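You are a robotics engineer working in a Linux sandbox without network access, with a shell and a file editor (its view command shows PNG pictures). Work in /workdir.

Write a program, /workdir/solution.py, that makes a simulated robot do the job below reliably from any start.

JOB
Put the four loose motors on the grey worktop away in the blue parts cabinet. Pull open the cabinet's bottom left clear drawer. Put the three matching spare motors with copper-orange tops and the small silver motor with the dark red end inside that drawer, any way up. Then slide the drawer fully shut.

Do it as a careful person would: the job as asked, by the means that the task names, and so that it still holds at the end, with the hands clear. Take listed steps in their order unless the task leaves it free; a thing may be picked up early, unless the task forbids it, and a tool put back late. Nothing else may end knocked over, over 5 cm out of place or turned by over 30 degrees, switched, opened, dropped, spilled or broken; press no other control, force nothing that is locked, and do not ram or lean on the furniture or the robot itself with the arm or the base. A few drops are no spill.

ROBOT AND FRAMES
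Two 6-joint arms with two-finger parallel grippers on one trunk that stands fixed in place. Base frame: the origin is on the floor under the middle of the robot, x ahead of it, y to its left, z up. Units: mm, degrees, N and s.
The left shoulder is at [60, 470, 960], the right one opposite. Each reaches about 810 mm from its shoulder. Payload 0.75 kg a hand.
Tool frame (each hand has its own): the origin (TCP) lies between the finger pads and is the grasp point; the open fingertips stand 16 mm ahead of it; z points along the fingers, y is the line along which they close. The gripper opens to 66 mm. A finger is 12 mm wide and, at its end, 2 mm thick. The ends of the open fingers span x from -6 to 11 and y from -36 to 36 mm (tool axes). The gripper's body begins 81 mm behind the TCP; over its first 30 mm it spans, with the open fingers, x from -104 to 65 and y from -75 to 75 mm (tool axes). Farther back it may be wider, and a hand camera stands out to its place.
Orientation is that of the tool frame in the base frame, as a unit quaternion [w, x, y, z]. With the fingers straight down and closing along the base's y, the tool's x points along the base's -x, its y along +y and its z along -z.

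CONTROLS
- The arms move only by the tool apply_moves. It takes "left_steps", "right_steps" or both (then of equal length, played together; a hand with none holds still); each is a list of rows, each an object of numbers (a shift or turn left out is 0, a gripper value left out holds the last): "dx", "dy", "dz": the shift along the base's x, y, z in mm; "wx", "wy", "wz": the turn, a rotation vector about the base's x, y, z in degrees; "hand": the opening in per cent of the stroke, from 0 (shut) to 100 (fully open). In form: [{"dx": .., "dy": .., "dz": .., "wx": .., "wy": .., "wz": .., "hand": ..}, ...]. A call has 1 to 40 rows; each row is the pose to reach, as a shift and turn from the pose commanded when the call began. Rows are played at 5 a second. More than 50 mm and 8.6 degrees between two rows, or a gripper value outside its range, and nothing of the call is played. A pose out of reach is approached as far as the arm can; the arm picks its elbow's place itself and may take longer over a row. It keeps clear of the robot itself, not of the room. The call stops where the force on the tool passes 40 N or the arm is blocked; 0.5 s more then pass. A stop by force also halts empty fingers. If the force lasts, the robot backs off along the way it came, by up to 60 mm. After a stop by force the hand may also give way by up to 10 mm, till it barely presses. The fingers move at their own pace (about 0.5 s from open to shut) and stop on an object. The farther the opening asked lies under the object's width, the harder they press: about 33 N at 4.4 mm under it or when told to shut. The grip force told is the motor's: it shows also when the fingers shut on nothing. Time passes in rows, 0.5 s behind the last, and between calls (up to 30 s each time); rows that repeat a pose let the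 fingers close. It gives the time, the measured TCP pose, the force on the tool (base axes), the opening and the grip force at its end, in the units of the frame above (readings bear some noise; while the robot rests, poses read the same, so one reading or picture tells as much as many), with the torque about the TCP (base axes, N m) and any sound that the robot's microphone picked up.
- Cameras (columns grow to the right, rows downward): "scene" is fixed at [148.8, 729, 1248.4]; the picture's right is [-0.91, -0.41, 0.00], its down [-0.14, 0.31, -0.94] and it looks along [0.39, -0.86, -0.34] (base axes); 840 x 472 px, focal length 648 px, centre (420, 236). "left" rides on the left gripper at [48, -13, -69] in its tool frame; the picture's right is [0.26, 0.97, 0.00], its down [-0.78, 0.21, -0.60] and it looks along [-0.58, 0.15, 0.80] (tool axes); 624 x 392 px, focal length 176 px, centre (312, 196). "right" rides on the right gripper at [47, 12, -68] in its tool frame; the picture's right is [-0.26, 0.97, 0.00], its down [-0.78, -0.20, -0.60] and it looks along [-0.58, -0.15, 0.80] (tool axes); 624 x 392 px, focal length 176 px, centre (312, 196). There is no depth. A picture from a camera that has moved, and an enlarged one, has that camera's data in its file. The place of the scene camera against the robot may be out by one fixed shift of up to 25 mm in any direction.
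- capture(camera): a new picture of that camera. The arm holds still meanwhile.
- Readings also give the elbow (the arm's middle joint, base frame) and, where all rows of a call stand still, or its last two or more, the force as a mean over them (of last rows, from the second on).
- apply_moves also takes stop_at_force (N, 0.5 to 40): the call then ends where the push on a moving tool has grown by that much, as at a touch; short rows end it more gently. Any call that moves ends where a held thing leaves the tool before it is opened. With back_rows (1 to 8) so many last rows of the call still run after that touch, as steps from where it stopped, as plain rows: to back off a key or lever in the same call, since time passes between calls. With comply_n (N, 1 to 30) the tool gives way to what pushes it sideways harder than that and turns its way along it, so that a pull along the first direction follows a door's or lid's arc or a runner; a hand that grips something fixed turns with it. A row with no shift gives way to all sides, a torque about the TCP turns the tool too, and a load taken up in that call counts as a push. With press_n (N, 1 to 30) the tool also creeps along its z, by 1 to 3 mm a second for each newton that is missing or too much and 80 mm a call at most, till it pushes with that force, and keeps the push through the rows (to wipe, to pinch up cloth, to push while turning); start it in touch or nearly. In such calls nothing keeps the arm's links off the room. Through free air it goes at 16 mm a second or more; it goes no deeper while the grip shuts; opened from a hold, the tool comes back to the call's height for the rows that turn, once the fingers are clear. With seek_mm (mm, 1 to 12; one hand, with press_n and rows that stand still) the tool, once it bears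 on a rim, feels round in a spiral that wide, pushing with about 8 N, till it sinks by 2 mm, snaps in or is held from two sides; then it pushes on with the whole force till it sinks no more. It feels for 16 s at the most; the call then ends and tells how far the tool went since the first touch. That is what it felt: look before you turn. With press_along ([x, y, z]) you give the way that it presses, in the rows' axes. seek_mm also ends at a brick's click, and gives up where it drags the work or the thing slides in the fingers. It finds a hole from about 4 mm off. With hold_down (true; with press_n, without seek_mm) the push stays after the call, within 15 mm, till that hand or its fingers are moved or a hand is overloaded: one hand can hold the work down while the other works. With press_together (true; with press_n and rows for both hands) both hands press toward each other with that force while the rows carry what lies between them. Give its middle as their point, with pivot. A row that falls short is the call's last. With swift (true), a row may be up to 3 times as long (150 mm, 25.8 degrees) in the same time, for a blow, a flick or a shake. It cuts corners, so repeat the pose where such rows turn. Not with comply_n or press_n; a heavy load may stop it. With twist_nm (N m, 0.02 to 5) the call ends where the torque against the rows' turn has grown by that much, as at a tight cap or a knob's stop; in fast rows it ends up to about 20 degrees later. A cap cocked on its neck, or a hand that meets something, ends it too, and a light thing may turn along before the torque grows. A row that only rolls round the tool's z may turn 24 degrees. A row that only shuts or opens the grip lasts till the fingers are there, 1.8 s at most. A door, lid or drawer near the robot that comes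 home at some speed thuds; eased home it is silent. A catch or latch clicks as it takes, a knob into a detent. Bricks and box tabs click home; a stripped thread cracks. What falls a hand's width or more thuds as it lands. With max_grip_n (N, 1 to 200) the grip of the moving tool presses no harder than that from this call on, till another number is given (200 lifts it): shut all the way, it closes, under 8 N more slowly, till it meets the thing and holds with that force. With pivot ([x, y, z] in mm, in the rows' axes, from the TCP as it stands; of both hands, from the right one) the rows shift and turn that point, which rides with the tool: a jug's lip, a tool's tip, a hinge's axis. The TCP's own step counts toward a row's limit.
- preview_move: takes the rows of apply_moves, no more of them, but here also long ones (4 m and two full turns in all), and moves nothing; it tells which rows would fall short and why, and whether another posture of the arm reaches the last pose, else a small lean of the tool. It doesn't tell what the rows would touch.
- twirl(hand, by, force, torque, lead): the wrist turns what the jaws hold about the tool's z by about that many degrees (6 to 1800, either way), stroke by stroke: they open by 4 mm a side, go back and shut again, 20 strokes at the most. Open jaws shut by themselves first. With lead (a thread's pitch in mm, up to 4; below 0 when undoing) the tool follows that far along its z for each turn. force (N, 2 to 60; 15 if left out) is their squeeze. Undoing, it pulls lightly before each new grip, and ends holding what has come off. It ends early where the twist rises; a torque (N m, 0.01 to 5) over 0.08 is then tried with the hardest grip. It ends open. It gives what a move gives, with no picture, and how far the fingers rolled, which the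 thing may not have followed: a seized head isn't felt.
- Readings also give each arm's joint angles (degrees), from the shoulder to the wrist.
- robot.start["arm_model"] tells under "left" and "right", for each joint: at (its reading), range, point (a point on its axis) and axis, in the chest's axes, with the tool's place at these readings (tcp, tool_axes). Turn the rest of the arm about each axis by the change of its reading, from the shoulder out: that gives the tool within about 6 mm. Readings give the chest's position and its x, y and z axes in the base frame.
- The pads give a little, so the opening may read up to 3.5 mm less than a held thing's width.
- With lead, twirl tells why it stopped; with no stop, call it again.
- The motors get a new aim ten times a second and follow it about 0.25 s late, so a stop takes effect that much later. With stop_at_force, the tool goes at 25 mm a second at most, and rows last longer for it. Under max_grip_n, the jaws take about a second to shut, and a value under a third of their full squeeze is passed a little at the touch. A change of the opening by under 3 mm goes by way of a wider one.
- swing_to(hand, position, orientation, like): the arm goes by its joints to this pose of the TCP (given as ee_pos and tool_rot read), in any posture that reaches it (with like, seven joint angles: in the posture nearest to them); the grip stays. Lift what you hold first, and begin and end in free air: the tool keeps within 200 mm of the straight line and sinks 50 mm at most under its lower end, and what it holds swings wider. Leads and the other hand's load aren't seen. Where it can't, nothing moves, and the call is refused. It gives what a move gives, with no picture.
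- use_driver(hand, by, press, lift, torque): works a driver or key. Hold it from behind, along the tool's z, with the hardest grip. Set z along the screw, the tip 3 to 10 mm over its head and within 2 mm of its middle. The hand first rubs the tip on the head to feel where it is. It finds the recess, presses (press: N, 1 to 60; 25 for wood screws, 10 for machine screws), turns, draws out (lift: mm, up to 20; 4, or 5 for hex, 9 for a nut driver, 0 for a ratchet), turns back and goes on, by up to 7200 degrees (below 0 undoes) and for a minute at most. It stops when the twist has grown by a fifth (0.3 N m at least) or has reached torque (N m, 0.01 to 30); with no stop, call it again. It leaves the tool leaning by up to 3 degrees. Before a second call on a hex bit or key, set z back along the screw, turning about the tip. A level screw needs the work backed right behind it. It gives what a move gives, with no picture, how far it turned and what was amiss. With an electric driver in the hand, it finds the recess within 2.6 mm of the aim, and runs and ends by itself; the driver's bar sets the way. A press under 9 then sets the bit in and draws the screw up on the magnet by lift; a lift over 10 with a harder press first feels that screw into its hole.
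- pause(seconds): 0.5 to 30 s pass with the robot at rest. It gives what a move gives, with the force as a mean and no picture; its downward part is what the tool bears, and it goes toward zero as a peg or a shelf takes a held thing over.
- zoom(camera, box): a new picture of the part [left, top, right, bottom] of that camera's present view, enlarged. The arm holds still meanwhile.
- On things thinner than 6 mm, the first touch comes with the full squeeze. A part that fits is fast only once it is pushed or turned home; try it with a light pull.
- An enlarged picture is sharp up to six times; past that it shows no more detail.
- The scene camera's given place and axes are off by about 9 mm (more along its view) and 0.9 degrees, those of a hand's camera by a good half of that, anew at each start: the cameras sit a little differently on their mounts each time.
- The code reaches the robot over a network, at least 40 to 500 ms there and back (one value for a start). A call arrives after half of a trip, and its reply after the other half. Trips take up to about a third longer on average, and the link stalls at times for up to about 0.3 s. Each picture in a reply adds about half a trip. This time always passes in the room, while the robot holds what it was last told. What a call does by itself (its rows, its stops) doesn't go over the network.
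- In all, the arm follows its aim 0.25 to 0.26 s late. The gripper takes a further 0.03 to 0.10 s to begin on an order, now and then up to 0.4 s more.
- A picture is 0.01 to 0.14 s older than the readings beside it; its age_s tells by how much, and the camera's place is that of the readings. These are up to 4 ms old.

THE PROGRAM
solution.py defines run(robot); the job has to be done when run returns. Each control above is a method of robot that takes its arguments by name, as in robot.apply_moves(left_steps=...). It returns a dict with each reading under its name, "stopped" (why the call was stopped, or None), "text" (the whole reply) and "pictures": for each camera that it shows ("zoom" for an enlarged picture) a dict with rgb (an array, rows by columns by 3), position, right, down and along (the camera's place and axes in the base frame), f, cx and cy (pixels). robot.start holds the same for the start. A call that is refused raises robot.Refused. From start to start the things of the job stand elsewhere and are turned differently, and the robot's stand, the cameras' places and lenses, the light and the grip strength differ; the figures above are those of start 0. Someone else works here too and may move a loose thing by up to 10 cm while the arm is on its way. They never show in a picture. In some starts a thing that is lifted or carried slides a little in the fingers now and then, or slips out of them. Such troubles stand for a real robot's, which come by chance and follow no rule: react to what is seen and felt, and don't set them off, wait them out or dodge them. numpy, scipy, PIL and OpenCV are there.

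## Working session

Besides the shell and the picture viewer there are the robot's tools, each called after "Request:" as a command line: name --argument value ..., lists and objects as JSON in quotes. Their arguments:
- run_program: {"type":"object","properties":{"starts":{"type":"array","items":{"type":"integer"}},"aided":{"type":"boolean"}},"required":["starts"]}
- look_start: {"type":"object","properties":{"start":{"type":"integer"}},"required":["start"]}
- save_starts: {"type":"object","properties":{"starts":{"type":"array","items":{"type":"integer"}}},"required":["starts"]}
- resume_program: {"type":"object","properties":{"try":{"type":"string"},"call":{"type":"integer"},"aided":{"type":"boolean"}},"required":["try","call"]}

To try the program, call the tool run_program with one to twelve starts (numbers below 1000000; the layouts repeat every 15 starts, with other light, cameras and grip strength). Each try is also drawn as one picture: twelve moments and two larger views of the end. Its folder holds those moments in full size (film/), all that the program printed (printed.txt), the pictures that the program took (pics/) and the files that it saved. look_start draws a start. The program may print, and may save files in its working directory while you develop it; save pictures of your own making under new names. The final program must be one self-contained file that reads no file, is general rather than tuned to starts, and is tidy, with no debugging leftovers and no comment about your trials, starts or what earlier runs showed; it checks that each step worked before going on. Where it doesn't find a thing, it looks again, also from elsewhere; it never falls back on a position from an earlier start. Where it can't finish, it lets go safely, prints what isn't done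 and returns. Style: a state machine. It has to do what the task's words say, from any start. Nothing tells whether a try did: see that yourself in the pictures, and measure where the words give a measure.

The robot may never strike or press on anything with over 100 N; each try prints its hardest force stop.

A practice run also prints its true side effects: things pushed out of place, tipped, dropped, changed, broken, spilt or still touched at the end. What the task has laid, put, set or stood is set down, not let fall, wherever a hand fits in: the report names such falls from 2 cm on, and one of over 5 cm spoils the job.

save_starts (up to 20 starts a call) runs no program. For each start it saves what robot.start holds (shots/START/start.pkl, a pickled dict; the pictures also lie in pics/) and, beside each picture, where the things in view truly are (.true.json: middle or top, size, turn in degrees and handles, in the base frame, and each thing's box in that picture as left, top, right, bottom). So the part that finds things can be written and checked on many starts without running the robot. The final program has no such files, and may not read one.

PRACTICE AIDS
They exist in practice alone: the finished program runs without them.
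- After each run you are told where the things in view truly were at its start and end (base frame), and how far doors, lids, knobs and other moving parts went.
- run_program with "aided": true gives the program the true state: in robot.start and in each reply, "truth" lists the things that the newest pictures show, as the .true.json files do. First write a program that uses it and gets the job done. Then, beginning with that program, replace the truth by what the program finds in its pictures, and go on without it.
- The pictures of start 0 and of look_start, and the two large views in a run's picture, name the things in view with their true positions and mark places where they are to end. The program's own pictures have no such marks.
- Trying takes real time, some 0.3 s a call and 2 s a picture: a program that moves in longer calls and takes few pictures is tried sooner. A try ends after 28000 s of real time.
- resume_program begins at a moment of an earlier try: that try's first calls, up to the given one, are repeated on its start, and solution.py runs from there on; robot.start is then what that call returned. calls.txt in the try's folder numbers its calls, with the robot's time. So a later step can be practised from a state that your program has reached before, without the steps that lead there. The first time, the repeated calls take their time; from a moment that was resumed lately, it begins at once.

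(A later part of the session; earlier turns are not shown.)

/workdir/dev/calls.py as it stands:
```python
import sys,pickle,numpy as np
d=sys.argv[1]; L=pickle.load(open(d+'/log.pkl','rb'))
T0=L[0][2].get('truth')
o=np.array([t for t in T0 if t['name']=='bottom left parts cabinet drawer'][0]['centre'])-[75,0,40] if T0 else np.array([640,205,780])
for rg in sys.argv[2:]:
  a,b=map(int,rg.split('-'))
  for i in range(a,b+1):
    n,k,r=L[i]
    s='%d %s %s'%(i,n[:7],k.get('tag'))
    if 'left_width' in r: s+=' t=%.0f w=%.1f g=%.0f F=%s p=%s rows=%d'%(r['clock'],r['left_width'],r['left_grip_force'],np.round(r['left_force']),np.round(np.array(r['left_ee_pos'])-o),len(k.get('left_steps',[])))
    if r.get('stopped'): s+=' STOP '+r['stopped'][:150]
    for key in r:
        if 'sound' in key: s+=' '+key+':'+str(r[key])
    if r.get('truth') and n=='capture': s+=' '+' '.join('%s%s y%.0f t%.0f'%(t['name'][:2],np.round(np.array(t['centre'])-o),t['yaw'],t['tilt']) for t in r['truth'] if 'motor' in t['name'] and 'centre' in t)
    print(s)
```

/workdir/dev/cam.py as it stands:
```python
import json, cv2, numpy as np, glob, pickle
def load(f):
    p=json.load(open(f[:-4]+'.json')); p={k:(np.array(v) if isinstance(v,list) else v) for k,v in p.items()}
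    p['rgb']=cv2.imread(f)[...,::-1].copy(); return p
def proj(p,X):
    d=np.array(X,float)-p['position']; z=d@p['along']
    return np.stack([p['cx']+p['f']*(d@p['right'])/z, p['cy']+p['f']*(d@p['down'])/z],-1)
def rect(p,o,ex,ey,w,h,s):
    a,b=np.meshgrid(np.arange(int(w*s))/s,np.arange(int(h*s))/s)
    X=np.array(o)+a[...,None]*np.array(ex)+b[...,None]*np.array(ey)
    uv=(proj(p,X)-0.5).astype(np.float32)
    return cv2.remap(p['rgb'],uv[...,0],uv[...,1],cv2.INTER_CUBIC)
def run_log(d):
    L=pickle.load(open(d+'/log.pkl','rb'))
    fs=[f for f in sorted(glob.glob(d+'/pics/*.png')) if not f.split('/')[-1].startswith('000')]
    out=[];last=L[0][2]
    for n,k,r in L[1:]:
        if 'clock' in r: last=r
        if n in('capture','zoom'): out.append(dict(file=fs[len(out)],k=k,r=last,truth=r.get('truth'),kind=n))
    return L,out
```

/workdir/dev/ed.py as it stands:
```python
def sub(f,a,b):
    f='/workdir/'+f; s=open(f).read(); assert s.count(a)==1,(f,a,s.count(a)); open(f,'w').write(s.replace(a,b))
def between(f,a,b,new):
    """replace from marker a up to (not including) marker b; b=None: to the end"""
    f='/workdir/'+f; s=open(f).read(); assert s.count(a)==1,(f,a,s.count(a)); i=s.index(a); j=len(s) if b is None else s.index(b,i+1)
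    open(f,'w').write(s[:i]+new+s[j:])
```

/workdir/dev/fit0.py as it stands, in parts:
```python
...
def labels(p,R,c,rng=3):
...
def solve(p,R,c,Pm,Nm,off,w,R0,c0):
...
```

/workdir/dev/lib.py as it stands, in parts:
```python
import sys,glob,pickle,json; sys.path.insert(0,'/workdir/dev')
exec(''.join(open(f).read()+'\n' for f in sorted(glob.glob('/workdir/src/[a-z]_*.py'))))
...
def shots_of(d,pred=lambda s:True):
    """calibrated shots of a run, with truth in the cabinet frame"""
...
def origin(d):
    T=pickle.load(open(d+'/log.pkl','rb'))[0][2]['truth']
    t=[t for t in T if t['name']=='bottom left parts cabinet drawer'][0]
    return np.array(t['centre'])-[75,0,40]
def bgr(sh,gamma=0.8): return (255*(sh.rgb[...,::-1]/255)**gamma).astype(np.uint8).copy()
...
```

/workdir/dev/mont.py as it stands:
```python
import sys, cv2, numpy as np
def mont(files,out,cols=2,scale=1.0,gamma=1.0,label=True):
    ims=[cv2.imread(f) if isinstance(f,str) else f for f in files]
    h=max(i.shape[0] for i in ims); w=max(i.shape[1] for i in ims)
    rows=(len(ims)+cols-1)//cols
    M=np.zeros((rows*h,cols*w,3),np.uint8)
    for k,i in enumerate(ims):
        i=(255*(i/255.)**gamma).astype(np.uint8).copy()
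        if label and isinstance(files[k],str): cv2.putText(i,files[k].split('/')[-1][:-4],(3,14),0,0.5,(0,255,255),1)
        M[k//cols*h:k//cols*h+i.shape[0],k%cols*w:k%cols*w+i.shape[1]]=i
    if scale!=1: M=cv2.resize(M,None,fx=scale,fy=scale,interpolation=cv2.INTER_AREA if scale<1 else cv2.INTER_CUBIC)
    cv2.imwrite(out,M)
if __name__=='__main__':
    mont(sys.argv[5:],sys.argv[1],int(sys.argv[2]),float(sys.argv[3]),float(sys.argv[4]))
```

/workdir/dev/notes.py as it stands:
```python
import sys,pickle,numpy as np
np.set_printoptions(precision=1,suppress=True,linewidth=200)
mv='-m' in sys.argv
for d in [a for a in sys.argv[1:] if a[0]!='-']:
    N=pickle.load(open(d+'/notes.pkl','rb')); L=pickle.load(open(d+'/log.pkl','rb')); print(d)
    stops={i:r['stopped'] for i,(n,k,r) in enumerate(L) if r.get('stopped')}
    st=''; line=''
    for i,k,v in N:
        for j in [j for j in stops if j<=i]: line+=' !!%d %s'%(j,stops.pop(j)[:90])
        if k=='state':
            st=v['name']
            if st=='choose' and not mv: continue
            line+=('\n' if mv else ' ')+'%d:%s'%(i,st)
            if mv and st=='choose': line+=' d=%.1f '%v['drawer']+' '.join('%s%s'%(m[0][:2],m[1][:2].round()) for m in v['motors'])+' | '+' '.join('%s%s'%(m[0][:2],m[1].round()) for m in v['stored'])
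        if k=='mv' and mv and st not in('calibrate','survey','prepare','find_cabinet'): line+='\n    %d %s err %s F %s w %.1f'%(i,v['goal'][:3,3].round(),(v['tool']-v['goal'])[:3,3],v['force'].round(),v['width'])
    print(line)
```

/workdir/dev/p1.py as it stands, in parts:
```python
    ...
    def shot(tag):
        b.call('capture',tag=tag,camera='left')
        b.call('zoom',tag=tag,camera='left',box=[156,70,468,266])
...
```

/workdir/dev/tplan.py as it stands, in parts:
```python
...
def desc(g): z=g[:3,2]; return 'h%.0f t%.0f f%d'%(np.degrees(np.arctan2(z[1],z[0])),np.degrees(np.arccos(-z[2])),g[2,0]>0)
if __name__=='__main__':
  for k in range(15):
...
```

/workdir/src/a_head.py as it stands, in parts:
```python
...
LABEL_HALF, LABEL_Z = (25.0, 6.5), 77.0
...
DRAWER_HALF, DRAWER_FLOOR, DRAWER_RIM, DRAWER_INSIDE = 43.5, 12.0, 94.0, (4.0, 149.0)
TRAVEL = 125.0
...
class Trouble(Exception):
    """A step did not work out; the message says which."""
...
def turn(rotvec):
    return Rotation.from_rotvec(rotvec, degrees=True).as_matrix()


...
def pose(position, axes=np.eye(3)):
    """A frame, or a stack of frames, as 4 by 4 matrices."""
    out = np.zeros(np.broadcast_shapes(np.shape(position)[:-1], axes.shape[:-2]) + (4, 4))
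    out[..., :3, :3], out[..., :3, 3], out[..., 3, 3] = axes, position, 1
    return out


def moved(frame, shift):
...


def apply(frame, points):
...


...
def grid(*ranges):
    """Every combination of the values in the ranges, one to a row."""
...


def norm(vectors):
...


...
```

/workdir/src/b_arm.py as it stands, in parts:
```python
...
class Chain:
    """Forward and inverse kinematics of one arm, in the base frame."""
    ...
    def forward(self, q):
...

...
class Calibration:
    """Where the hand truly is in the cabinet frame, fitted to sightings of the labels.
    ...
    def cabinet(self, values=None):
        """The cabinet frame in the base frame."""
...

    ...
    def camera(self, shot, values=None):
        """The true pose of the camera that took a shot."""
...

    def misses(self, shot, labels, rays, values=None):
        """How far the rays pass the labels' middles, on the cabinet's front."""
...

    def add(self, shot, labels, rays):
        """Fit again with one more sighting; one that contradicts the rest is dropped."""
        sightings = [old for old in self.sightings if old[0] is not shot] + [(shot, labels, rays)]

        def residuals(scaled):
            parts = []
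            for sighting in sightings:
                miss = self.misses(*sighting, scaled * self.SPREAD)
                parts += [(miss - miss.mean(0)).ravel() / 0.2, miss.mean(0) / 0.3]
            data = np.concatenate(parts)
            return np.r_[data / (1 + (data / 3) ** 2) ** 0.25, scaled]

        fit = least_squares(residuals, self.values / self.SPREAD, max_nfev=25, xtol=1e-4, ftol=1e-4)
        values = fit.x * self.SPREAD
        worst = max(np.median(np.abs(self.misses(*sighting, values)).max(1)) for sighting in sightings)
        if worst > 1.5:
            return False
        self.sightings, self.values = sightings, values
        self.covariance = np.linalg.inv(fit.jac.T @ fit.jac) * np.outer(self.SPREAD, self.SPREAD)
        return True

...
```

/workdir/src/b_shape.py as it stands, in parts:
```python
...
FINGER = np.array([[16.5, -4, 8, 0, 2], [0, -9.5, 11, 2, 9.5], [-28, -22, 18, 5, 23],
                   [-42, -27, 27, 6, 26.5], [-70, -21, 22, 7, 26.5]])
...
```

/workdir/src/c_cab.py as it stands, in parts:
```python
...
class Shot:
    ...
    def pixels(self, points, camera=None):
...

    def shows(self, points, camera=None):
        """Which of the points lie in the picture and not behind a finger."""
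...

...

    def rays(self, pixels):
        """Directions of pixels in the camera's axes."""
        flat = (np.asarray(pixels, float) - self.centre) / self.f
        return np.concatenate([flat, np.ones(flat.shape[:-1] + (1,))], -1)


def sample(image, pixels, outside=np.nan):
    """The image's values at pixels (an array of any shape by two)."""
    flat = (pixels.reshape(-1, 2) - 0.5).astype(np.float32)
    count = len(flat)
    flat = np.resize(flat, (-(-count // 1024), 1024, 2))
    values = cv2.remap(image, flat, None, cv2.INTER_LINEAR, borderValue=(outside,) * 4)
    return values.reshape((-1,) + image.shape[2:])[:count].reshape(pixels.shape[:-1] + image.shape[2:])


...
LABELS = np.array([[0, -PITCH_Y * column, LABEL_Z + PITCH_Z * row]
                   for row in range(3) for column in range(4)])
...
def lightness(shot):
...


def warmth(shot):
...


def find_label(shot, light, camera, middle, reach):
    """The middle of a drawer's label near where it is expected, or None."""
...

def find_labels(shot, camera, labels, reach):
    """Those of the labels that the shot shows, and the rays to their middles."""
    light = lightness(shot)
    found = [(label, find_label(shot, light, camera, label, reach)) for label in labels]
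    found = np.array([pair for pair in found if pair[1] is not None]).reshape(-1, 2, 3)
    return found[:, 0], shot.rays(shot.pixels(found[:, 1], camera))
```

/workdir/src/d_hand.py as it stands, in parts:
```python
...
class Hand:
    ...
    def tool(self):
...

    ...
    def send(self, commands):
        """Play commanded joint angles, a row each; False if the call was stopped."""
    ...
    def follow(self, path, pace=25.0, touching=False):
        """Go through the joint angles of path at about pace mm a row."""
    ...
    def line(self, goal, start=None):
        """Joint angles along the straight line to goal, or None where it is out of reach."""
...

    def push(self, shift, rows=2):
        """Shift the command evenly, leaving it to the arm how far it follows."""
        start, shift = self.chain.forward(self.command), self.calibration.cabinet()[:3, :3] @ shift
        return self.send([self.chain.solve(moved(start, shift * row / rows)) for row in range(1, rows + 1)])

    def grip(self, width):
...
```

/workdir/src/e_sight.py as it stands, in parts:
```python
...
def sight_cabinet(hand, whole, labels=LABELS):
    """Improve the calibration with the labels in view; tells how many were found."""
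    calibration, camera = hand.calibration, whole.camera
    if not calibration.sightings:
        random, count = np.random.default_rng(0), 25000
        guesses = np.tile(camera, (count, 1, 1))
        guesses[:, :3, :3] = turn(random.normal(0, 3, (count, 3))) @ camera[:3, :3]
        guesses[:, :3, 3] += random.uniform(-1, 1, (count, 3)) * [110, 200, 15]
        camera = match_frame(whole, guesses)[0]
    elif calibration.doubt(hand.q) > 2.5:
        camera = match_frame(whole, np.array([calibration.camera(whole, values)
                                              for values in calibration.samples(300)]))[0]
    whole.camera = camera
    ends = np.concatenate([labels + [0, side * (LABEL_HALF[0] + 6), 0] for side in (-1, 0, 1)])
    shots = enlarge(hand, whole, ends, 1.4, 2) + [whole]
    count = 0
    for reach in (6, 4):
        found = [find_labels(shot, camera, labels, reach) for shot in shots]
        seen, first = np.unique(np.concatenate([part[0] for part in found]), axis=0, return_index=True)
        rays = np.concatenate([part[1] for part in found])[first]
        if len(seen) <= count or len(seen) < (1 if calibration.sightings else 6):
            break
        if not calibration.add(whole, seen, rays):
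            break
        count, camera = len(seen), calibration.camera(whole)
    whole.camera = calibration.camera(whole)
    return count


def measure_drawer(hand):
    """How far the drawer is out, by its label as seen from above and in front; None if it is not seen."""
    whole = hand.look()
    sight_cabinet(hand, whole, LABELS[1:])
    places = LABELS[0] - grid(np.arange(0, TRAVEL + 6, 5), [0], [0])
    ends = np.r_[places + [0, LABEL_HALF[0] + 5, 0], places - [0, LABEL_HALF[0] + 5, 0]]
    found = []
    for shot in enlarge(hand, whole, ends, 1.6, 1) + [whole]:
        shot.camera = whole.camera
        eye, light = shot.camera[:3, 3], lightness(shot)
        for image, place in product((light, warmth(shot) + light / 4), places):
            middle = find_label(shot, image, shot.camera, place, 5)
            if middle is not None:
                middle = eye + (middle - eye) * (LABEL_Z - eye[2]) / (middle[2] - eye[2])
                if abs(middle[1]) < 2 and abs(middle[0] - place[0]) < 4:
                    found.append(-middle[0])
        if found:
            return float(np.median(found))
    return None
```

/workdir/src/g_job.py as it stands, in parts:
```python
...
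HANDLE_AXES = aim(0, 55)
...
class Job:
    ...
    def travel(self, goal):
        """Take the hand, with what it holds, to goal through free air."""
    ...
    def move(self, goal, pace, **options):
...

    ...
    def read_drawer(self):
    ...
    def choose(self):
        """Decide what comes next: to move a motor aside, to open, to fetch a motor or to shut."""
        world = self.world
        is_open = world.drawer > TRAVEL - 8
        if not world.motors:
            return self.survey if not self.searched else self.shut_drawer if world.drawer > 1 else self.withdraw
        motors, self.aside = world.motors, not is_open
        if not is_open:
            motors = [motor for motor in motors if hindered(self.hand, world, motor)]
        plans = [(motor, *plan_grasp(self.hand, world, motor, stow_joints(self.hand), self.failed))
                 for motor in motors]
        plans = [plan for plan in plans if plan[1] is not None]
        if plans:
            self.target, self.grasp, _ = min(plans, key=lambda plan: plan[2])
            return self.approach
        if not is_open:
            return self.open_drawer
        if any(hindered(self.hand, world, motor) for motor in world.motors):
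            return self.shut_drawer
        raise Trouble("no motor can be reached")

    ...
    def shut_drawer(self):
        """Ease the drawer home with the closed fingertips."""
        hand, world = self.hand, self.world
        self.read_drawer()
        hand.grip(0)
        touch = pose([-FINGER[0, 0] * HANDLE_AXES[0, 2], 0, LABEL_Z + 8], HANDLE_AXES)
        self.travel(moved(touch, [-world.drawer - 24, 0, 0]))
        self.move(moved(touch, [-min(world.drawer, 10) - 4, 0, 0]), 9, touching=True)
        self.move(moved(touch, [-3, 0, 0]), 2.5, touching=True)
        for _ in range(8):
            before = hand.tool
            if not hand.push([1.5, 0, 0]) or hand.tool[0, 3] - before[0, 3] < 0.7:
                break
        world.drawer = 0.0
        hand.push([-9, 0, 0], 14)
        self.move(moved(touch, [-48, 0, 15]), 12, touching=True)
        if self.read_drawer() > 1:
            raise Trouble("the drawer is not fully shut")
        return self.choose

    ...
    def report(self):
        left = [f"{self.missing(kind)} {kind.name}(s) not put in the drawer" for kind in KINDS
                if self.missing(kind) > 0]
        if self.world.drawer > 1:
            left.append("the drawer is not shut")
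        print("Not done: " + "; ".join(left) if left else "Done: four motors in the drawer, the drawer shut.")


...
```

```bash
cd /workdir
for s in 2 4 14; do echo $s; cat runs/011_start$s/push.txt | head -14; python3 dev/notes.py runs/011_start$s | tail -1 | cut -c1-700; done; python3 dev/notes.py -m runs/011_start2 | cut -c1-140 | grep -A9 -m2 ':shut_drawer'
```

```text
2
push 1.5 [-16.3  -0.5  83.8] [-16.  14.   4.] [2.8]
push 1.5 [-14.8  -0.6  83.8] [-16.  13.   5.] [1.3]
push 1.5 [-13.5  -0.8  83.8] [-19.  15.   4.] [-0.0]
push 1.5 [-13.5  -0.7  83.7] [-20.  16.   5.] [-0.0]
push -9 [-17.3   3.5  75. ] [ 11. -10.  -1.] [-0.0]
push 1.5 [-14.8   1.   83.9] [-14.  13.   3.] [0.8]
push 1.5 [-14.3   1.3  84. ] [-15.  13.   3.] [0.7]
push -9 [-19.8   3.6  75.1] [ 8. -5. -2.] [0.1]
push 1.5 [-15.4  -0.7  84.8] [-16.  13.   4.] [0.6]
push 1.5 [-14.1  -0.7  84.8] [-16.  12.   4.] [0.1]
push 1.5 [-13.7  -1.1  84.6] [-24.  19.   6.] [-0.0]
push -9 [-17.7   1.6  76.8] [ 11. -10.  -2.] [-0.0]
 0:prepare 5:find_cabinet 9:calibrate 37:survey 50:approach 59:pick_up 61:set_down 66:open_drawer 82:approach 85:survey 98:approach 107:pick_up 109:stow 114:look_inside 118:approach 127:pick_up 129:stow 135:look_inside 139:approach 148:pick_up 150:stow 156:look_inside 160:approach 170:pick_up 172:stow 178:look_inside 182:survey 191:shut_drawer 218:recover 225:survey 234:shut_drawer 257:recover 264:survey 273:shut_drawer 298:recover 305:survey 314:withdraw
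4
push 1.5 [-17.1  -1.4  81.7] [-14.   8.   5.] [4.5]
push 1.5 [-15.8  -1.3  82. ] [-14.   8.   5.] [3.5]
push 1.5 [-15.   -1.6  81.9] [-14.   8.   6.] [2.5]
push 1.5 [-13.1  -1.5  81. ] [-15.   9.   6.] [0.6]
push 1.5 [-12.2  -1.6  81.1] [-20.  11.   6.] [-0.0]
push 1.5 [-12.   -1.6  80.9] [-23.  13.   7.] [-0.0]
push -9 [-15.2  -0.1  76. ] [ 8. -6. -0.] [0.0]
 0:prepare 6:find_cabinet 10:calibrate 38:survey 59:approach 68:pick_up 70:set_down 75:open_drawer 91:approach 100:pick_up 102:set_down 106:approach 115:pick_up 117:stow 122:look_inside 126:approach 135:pick_up !!137 stopped in row 7 (left hand): the held thing left the tool; the commanded pose is now the  137:recover 144:look_inside 148:survey 169:approach 184:pick_up 186:stow 192:look_inside 196:approach 206:pick_up 208:stow 214:look_inside 218:approach 227:pick_up 229:stow 234:look_inside 238:survey 247:shut_drawer 278:recover 285:survey 294:withdraw
14
push 1.5 [-15.4  -0.5  84.5] [-15.   9.   5.] [3.2]
push 1.5 [-14.2  -0.8  84.3] [-16.   9.   5.] [1.4]
push 1.5 [-13.8  -0.5  84. ] [-15.   9.   5.] [0.7]
push -9 [-18.2   0.6  77.1] [12. -6. -3.] [-0.0]
 0:prepare 5:find_cabinet 9:calibrate 37:survey 46:open_drawer 62:approach 71:pick_up 73:stow 78:look_inside 82:approach 91:pick_up 93:stow 99:look_inside 103:approach 112:pick_up 114:stow 120:look_inside 124:approach 133:pick_up 135:stow 140:look_inside 144:survey 153:shut_drawer 178:recover 185:survey 194:withdraw
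191:shut_drawer
    193 [-185.   -0.  165.] err [-0.7 -0.4 -0.4] F [-11.  13.  -1.] w 65.7
    199 [-163.   -0.   85.] err [-0.8 -1.3 -0.3] F [ 2. -4.  5.] w 0.1
    200 [-28.  -0.  85.] err [-3.1 -1.8 -1.7] F [-16.  12.   4.] w 0.1
    201 [-17.  -0.  85.] err [-2.1 -0.4 -1. ] F [-17.  12.   4.] w 0.1
    212 [-62.  -0. 100.] err [-0.3  0.5 -0.3] F [ 15. -13.  -6.] w 0.1
    214 [-185.   -0.  165.] err [ 0.7  1.7 -0.4] F [-1.  2. -8.] w 65.8
218:recover
    219 [-184.    2.  165.] err [-0.  -0.7  2. ] F [ 2. -2. -6.] w 65.8
    221 [-185.   -0.  165.] err [0.2 0.5 0.5] F [-10.  12.  -2.] w 65.8
--
234:shut_drawer
    236 [-185.   -0.  165.] err [-0.6 -4.6  0.5] F [-2.  3.  3.] w 65.8
    242 [-38.  -0.  85.] err [-1.6 -1.5 -0.9] F [-8.  6.  4.] w 0.2
    243 [-18.  -0.  85.] err [-0.3  0.1 -1.1] F [-15.  13.   4.] w 0.2
    244 [-17.  -0.  85.] err [ 0.2  1.1 -1.4] F [-17.  14.   4.] w 0.2
    251 [-62.  -0. 100.] err [-1.1  1.  -0.6] F [ 15. -13.  -7.] w 0.2
    253 [-185.   -0.  165.] err [-0.3  1.5 -1. ] F [-1.  2. -8.] w 66.0
257:recover
    258 [-185.    1.  164.] err [ 0.3 -1.   2.5] F [ 3. -2. -6.] w 66.0
    260 [-185.   -0.  165.] err [-0.6  0.3 -0.2] F [-12.  14.  -3.] w 66.0
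```

```bash
cd /workdir; python3 - <<'E'
import pickle
for s in (2,4,14):
    L=pickle.load(open(f'/workdir/runs/011_start{s}/log.pkl','rb')); N=pickle.load(open(f'/workdir/runs/011_start{s}/notes.pkl','rb'))
    print(s,[(i,k['tag'][:3],[t['now'] for t in r['truth'] if t['name']=='bottom left parts cabinet drawer']) for i,(n,k,r) in enumerate(L) if n=='capture' and k['camera']=='left' and k['tag'] in('shut_drawer','recover')][-9:])
    print('  ',[(i,v['name'],round(v['drawer'],1)) for i,k,v in N if k=='state' and v['name'] in('recover','choose')][-8:])
E
```

```text
2 [(194, 'shu', [124.3]), (215, 'shu', [0.8]), (222, 'rec', [0.8]), (237, 'shu', [0.8]), (254, 'shu', [0.6]), (261, 'rec', [0.6]), (276, 'shu', [0.6]), (295, 'shu', [0.1]), (302, 'rec', [0.1])]
   [(182, 'choose', 126.2), (191, 'choose', 126.2), (218, 'recover', 3.8), (234, 'choose', 1.5), (257, 'recover', 4.6), (273, 'choose', 1.1), (298, 'recover', 2.9), (314, 'choose', -1.5)]
4 [(141, 'rec', [124.8]), (250, 'shu', [124.7]), (275, 'shu', [0.2]), (282, 'rec', [0.2])]
   [(148, 'choose', 124.5), (169, 'choose', 124.5), (196, 'choose', 124.5), (218, 'choose', 124.5), (238, 'choose', 124.5), (247, 'choose', 124.5), (278, 'recover', 1.5), (294, 'choose', -1.7)]
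14 [(156, 'shu', [124.8]), (175, 'shu', [-0.0]), (182, 'rec', [-0.0])]
   [(62, 'choose', 125.9), (82, 'choose', 125.9), (103, 'choose', 125.9), (124, 'choose', 125.9), (144, 'choose', 125.9), (153, 'choose', 125.9), (178, 'recover', 2.0), (194, 'choose', -3.1)]
```

```bash
cd /workdir; cat > dev/t11.py <<'E'
from lib import *
def settle(camera, labels, rays):
    def corrected(v): return camera @ pose(2*v[:3], turn(0.7*v[3:]))
    def res(v):
        c=corrected(v); r=rays@c[:3,:3].T
        return np.r_[(c[:3,3]-r*(c[0,3]/r[:,:1])-labels)[:,1:].ravel()/0.15, v]
    return corrected(least_squares(res,np.zeros(6),loss='soft_l1').x), res(np.zeros(6))[:-6].reshape(-1,2)*0.15
for d in sys.argv[1:]:
    S=shots_of(d,lambda s:s['k']['tag'] in('open_drawer','recover','shut_drawer'))
    G=[]
    for s in S:
        if s.kind=='capture': G.append([])
        G[-1].append(s)
    places = LABELS[0] - grid(np.arange(0, TRAVEL + 6, 5), [0], [0])
    print(d)
    for g in G[:9]:
        if g[0].tool[2,3]<150: continue
        cam=g[0].camera
        found=[find_labels(s,cam,LABELS[1:],5) for s in g[1:]+g[:1]]
        seen, first = np.unique(np.concatenate([part[0] for part in found]), axis=0, return_index=True)
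        rays = np.concatenate([part[1] for part in found])[first]
        c2,miss=settle(cam,seen,rays); r=[]
        s=g[-1]
        for c in (cam,c2):
            eye=c[:3,3]; f=[]; image=warmth(s)+lightness(s)/4
            for place in places:
                m=find_label(s,image,c,place,5)
                if m is not None:
                    m=eye+(m-eye)*(LABEL_Z-eye[2])/(m[2]-eye[2])
                    if abs(m[1])<2 and abs(m[0]-place[0])<4: f.append(-m[0])
            r.append('%.1f'%np.median(f) if f else '-')
        print('  ',[t['now'] for t in g[0].truth if t['name']=='bottom left parts cabinet drawer'],r,len(seen),'miss',miss.mean(0),miss.std(0))
E
python3 dev/t11.py runs/011_start{2,4,14}
```

```text
runs/011_start2
   [124.8] ['126.4', '126.0'] 3 miss [-0.1  0.1] [0.3 0.2]
   [124.3] ['125.2', '124.9'] 1 miss [-0.1 -0.3] [0. 0.]
   [0.8] ['3.9', '3.5'] 2 miss [ 0.4 -0.3] [0.3 0. ]
   [0.8] ['1.6', '1.1'] 2 miss [ 0.  -0.1] [0.1 0.1]
   [0.8] ['0.4', '0.7'] 3 miss [-0.1  0.1] [0.1 0. ]
   [0.6] ['4.6', '4.0'] 2 miss [-0.1 -0.3] [0.1 0. ]
   [0.6] ['1.1', '1.3'] 2 miss [-0.1 -0.1] [0.2 0.1]
   [0.6] ['1.9', '1.1'] 3 miss [ 0.1 -0.4] [0.2 0.3]
runs/011_start4
   [124.8] ['125.9', '125.7'] 1 miss [ 0.1 -0.2] [0. 0.]
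   [124.8] ['124.6', '124.6'] 1 miss [ 0.3 -0. ] [0. 0.]
   [124.7] ['124.3', '124.6'] 2 miss [ 0.1 -0. ] [0.  0.1]
   [0.2] ['1.6', '1.4'] 2 miss [-0.1 -0.2] [0.  0.1]
   [0.2] ['-1.7', '-1.2'] 1 miss [-0.1  0.2] [0. 0.]
runs/011_start14
   [124.8] ['126.3', '126.1'] 2 miss [-0.  -0.1] [0. 0.]
   [124.8] ['124.0', '124.6'] 2 miss [-0.1  0.5] [0. 0.]
   [-0.0] ['2.2', '2.0'] 2 miss [-0.1 -0.1] [0. 0.]
   [-0.0] ['-3.1', '-1.2'] 2 miss [0.  0.4] [0.1 0.2]
```

```bash
cd /workdir; cat > dev/t12.py <<'E'
from lib import *
for d in sys.argv[1:]:
    S=shots_of(d)
    G=[]
    for s in S:
        if s.kind=='capture': G.append([])
        G[-1].append(s)
    o=''
    for g in G:
        ch=Chain(pickle.load(open(d+'/log.pkl','rb'))[0][2],'left') if not o else ch
        o+=' %s:%.1f/%.1f'%(g[0].tag[:3],norm(g[0].seat[:3,3]-[48,-13,-69]),norm(g[-1].camera[:3,3]-g[0].camera[:3,3]))
    print(d,o)
E
python3 dev/t12.py runs/011_start{2,14}
```

```text
runs/011_start2  fin:0.4/1.4 cal:0.7/0.6 cal:0.9/0.4 cal:1.1/0.2 cal:0.4/0.1 cal:0.5/0.2 cal:1.3/1.2 cal:1.1/0.2 sur:0.5/1.3 sur:0.9/0.3 sur:0.9/1.4 app:1.0/0.1 app:1.0/0.1 ope:0.6/0.1 ope:0.4/1.2 app:1.0/0.1 sur:0.9/0.3 sur:0.9/0.3 sur:0.8/0.5 app:0.7/0.2 app:0.9/0.1 loo:1.2/0.3 app:0.6/0.1 app:0.8/0.1 loo:1.0/0.1 app:0.6/0.1 app:0.9/0.2 loo:1.0/0.1 app:0.6/0.1 app:0.7/0.1 loo:0.8/0.1 sur:0.5/0.5 sur:0.7/0.2 shu:0.7/0.5 shu:0.8/1.3 rec:0.8/0.2 sur:0.6/0.2 sur:0.7/0.2 shu:1.0/0.3 shu:0.3/1.5 rec:0.9/0.2 sur:0.6/0.2 sur:0.6/0.8 shu:0.7/0.7 shu:0.4/1.0 rec:0.8/0.9 sur:0.7/0.6 sur:0.7/0.6
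runs/011_start14  fin:0.5/1.2 cal:0.6/0.5 cal:0.9/0.5 cal:0.7/0.3 cal:0.4/0.3 cal:0.4/0.2 cal:1.2/0.4 cal:0.8/0.4 sur:0.8/0.4 sur:0.8/0.3 ope:0.6/0.4 ope:0.3/1.3 app:0.6/0.2 app:0.3/0.1 loo:0.7/0.1 app:0.8/0.1 app:0.7/0.2 loo:0.6/0.1 app:0.7/0.1 app:0.3/0.1 loo:1.1/0.1 app:0.5/0.2 app:0.5/0.2 loo:1.0/0.1 sur:0.3/1.5 sur:0.5/0.5 shu:0.6/0.5 shu:0.2/1.0 rec:0.7/0.6 sur:0.2/0.5 sur:0.6/0.2
```

```bash
cd /workdir; python3 - <<'E'
import sys; sys.path.insert(0,'/workdir/dev')
from ed import *
C='src/c_cab.py'; S='src/e_sight.py'; J='src/g_job.py'; H='src/d_hand.py'
between(C,'def find_labels(',None,'''def find_labels(shot, camera, labels, reach):
    """Pairs of points: the middle of each label that the shot shows, and where it seems to be."""
    light = lightness(shot)
    found = [(label, find_label(shot, light, camera, label, reach)) for label in labels]
    return np.array([pair for pair in found if pair[1] is not None]).reshape(-1, 2, 3)
''')
between(C,'    def rays(self','\n\ndef sample','''    def on_level(self, pixels, height):
        """The points at this height that the pixels show."""
        flat = (np.asarray(pixels, float) - self.centre) / self.f
        rays = np.concatenate([flat, np.ones(flat.shape[:-1] + (1,))], -1) @ self.camera[:3, :3].T
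        return self.camera[:3, 3] + rays * (height - self.camera[2, 3]) / np.minimum(rays[..., 2:], -1e-3)
''')
between(S,'''        found = [find_labels(shot, camera''','''        if len(seen) <= count''','''        tool = camera @ np.linalg.inv(whole.seat)
        found = np.concatenate([find_labels(shot, tool @ shot.seat, labels, reach) for shot in shots])
        seen, first = np.unique(found[:, 0], axis=0, return_index=True)
        rays = apply(np.linalg.inv(camera), found[first, 1])
''')
sub(S,'''        shot.camera = whole.camera
''','')
sub(H,'''    def push(self, shift, rows=2):
        """Shift the command evenly, leaving it to the arm how far it follows."""
        start, shift = self.chain.forward(self.command), self.calibration.cabinet()[:3, :3] @ shift
        return self.send([self.chain.solve(moved(start, shift * row / rows)) for row in range(1, rows + 1)])
''','''    def push(self, shift):
        """Shift the command a little; False if the tool does not follow."""
        before = self.tool[:3, 3]
        goal = moved(self.chain.forward(self.command), self.calibration.cabinet()[:3, :3] @ shift)
        return self.send([self.chain.solve(goal)] * 2) and (self.tool[:3, 3] - before) @ shift > 0.3 * shift @ shift
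''')
between(J,'''        touch = pose(''','''            raise Trouble("the drawer is not fully''','''        touch = pose([-FINGER[0, 0] * HANDLE_AXES[0, 2], 0, DRAWER_RIM - 2], HANDLE_AXES)
        self.travel(moved(touch, [-world.drawer - 24, 0, 0]))
        self.move(moved(touch, [-min(world.drawer, 10) - 4, 0, 0]), 9, touching=True)
        self.move(moved(touch, [-3, 0, 0]), 2.5, touching=True)
        for _ in range(8):
            if not hand.push(np.array([1.8, 0, 0])):
                break
        world.drawer = 0.0
        self.move(moved(hand.tool, [-5, 0, 0]), 1.5, touching=True)
        self.move(moved(touch, [-48, 0, 10]), 12, touching=True)
        if self.read_drawer() > 1.5:
''')
sub(J,'self.shut_drawer if world.drawer > 1 else','self.shut_drawer if world.drawer > 1.5 else')
sub(J,'if self.world.drawer > 1:','if self.world.drawer > 1.5:')
E
cat > dev/t11.py <<'E'
from lib import *
class FakeHand:
    """replays the shots of a run"""
    def __init__(s,chain): s.calibration=Calibration(chain)
for d in sys.argv[1:]:
    S=shots_of(d,lambda s:s['k']['tag'] in('find_cabinet','calibrate','open_drawer','recover','shut_drawer'))
    G=[]
    for s in S:
        if s.kind=='capture': G.append([])
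        G[-1].append(s)
    cal=Calibration(Chain(pickle.load(open(d+'/log.pkl','rb'))[0][2],'left'))
    places = LABELS[0] - grid(np.arange(0, TRAVEL + 6, 5), [0], [0]); o=d; M=[]
    for g in G[:18]:
        whole=g[0]; camera=whole.camera; labels=LABELS if whole.tag in('find_cabinet','calibrate') else LABELS[1:]
        tool = camera @ np.linalg.inv(whole.seat)
        found = np.concatenate([find_labels(shot, tool @ shot.seat, labels, 6) for shot in g[1:3]+g[:1]])
        seen, first = np.unique(found[:, 0], axis=0, return_index=True)
        if len(seen): cal.add(whole,seen,apply(np.linalg.inv(camera), found[first, 1]))
        if whole.tool[2,3]<150 or len(labels)==12: continue
        s=g[-1]; c=cal.camera(s); eye=c[:3,3]; f=[]; image=warmth(s)+lightness(s)/4
        for place in places:
            m=find_label(s,image,c,place,5)
            if m is not None:
                m=eye+(m-eye)*(LABEL_Z-eye[2])/(m[2]-eye[2])
                if abs(m[1])<2 and abs(m[0]-place[0])<4: f.append(-m[0])
        o+=' %s:%s(%d)'%([t['now'] for t in g[0].truth if t['name']=='bottom left parts cabinet drawer'],'%.1f'%np.median(f) if f else '-',len(seen))
    print(o); print('  rms miss',np.sqrt(np.mean(np.concatenate([cal.misses(*x) for x in cal.sightings])**2)).round(3))
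E
python3 dev/t11.py runs/011_start{2,4,14}
```

```text
runs/011_start2 [124.8]:125.4(3) [124.3]:125.1(1) [0.8]:1.7(1) [0.8]:2.2(2) [0.8]:1.5(3) [0.6]:1.2(1) [0.6]:1.0(1) [0.6]:1.7(2) [0.1]:1.1(3)
  rms miss 0.554
runs/011_start4 [124.8]:124.7(1) [124.8]:124.6(1) [124.7]:124.6(1) [0.2]:-0.1(2) [0.2]:0.4(1)
  rms miss 0.62
runs/011_start14 [124.8]:124.4(2) [124.8]:124.7(2) [-0.0]:-0.5(2) [-0.0]:0.1(2)
  rms miss 0.12
```

```bash
cd /workdir; cat >> dev/t11.py <<'E'
    for x in cal.sightings:
        m=cal.misses(*x); bad=np.abs(m).max(1)>0.45
        if bad.any(): print('    ',x[0].file[-12:],len(m),[(l[1:].round().tolist(),v.round(1).tolist()) for l,v in zip(x[1][bad],m[bad])])
E
python3 dev/t11.py runs/011_start{2,4} | cut -c1-220
```

```text
runs/011_start2 [124.8]:125.4(3) [124.3]:125.1(1) [0.8]:1.7(1) [0.8]:2.2(2) [0.8]:1.5(3) [0.6]:1.2(1) [0.6]:1.0(1) [0.6]:1.7(2) [0.1]:1.1(3)
  rms miss 0.554
     100_left.png 3 [([-97.0, 272.0], [0.6, 0.0])]
     335_left.png 3 [([-97.0, 174.0], [-5.7, -0.1])]
runs/011_start4 [124.8]:124.7(1) [124.8]:124.6(1) [124.7]:124.6(1) [0.2]:-0.1(2) [0.2]:0.4(1)
  rms miss 0.62
     020_left.png 5 [([-97.0, 174.0], [-6.3, 0.2])]
```

```bash
cd /workdir; python3 - <<'E'
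import sys; sys.path.insert(0,'/workdir/dev')
from ed import *
A='src/b_arm.py'
sub(A,'''        worst = max(np.median(''','''        wrong = np.abs(self.misses(shot, labels, rays, values)).max(1) > 2
        if 0 < wrong.mean() < 0.35:
            return self.add(shot, labels[~wrong], rays[~wrong])
        worst = max(np.median(''')
sub(A,'one that contradicts the rest is dropped','what contradicts the rest is dropped')
E
cat > dev/t13.py <<'E'
from lib import *
fs=[]
for d in sys.argv[1:]:
    S=shots_of(d,lambda s:s['k']['tag']=='survey')[:6]
    fs+=[s.file for s in S]; print([(s.kind[0],round(s.f)) for s in S])
mont(fs,'dev/m.png',3,0.8,0.8)
E
python3 dev/t13.py runs/011_start14 runs/010_start9
```

```text
[('c', 176), ('z', 713), ('z', 713), ('c', 176), ('z', 752), ('z', 752)]
[('c', 176), ('z', 699), ('z', 699), ('c', 176), ('z', 718), ('z', 718)]
```

View /workdir/dev/m.png

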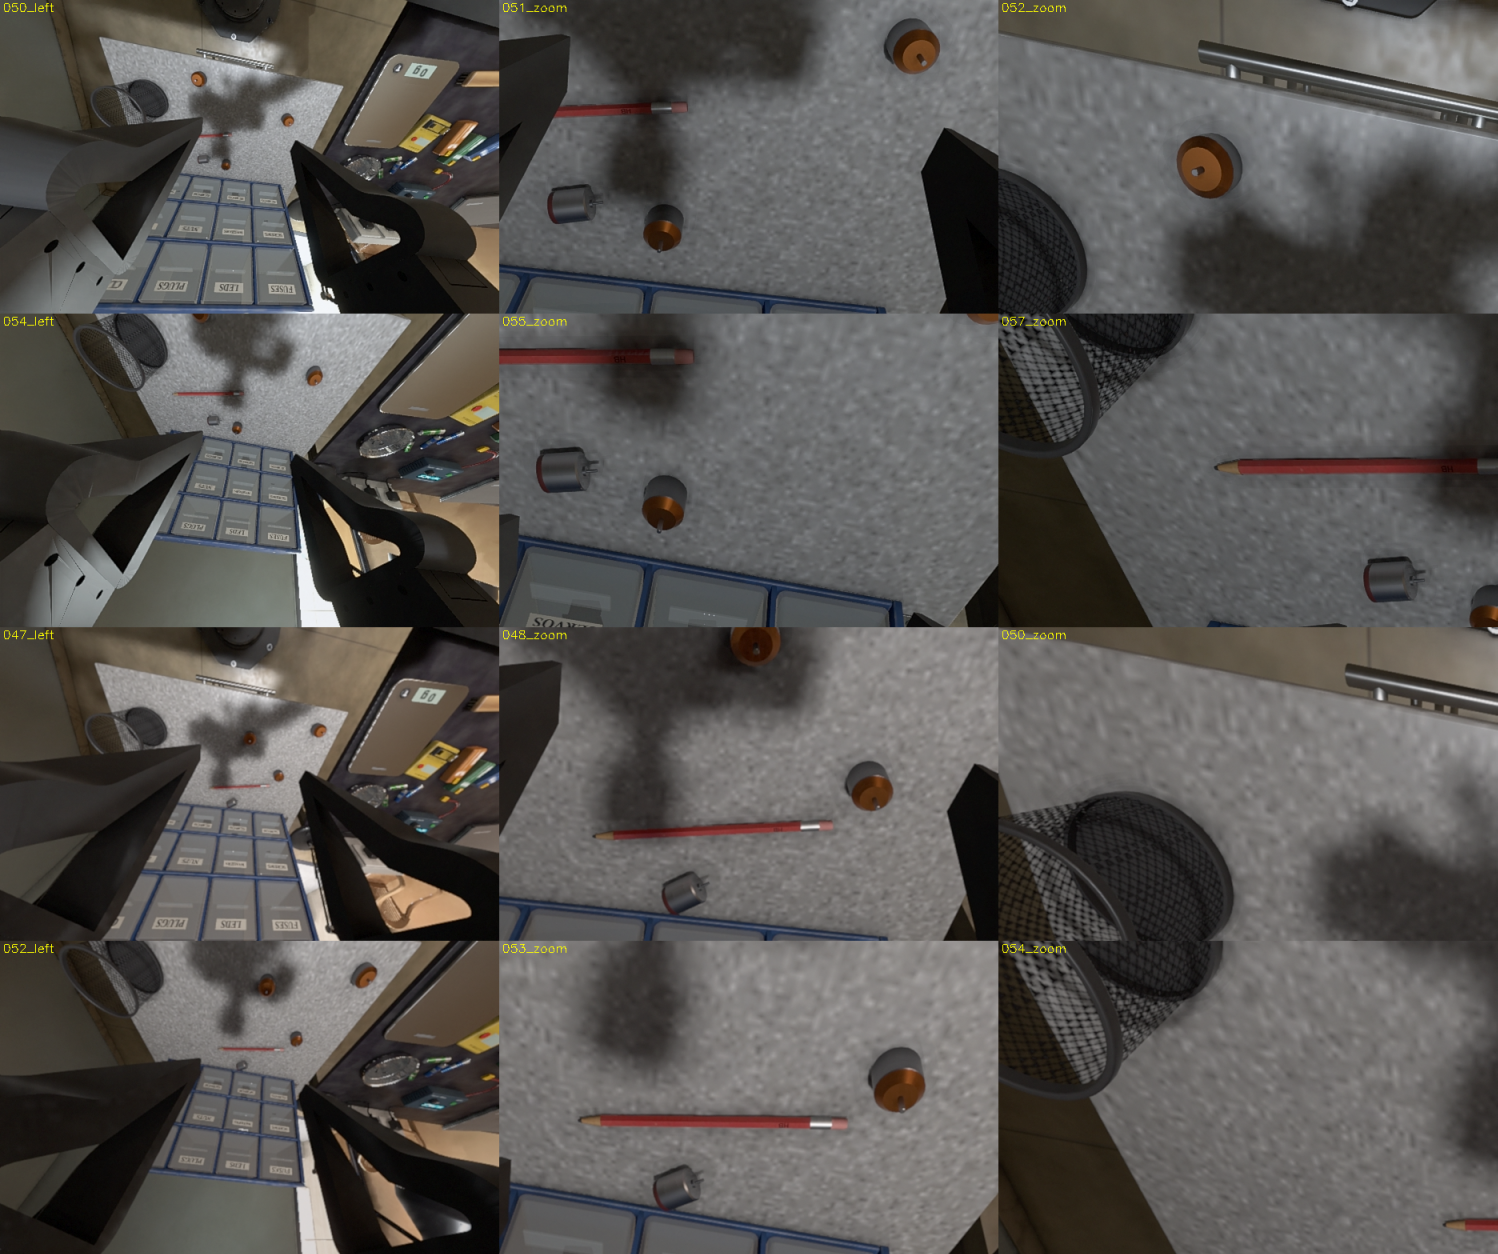

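```bash
cd /workdir; cat > dev/t14.py <<'E'
from lib import *
ims=[]
def crop(s,c,half=30,out=250):
    p=s.pixels(c); h=half*s.f/((c-s.camera[:3,3])@s.camera[:3,2]); k=out/(2*h)
    M=np.array([[k,0,out/2-k*(p[0]-.5)-.5],[0,k,out/2-k*(p[1]-.5)-.5]]); return cv2.warpAffine(bgr(s),M,(out,out),flags=cv2.INTER_CUBIC),M
if __name__=='__main__':
  for d in sys.argv[1:]:
    o=origin(d); n=0; nl=0
    for s in shots_of(d,lambda s:s['k']['tag'] in('approach','look_inside') and s['kind']=='zoom'):
        for t in s.truth:
            if 'motor' not in t['name'] or 'centre' not in t: continue
            c=np.array(t['centre'])-o
            if not s.shows(c[None])[0] or s.tag=='look_inside' and t['name'][1]=='p' and t['tilt']<20: continue
            if t['name'][1]=='m':
                n+=1
                if n>3: continue
            elif t['tilt']>20:
                nl+=1
                if nl>4: continue
            else: continue
            im,M=crop(s,c); cv2.putText(im,'%s y%.0f t%.0f'%(d[-7:],t['yaw'],t['tilt']),(2,12),0,0.4,(0,255,255))
            a=np.radians(t['yaw']); p=s.pixels(np.array([c,c+25*np.array([np.cos(a),np.sin(a),0])]))-.5; p=p@M[:,:2].T+M[:,2]
            cv2.line(im,tuple(np.int32(p[0])),tuple(np.int32(p[1])),(0,255,0),1); ims.append(im)
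  mont(ims[:24],'dev/m.png',6,1,1)
E
python3 dev/t14.py runs/010_start{9,0} runs/011_start{2,4,14}
```

```text
(no output)
```

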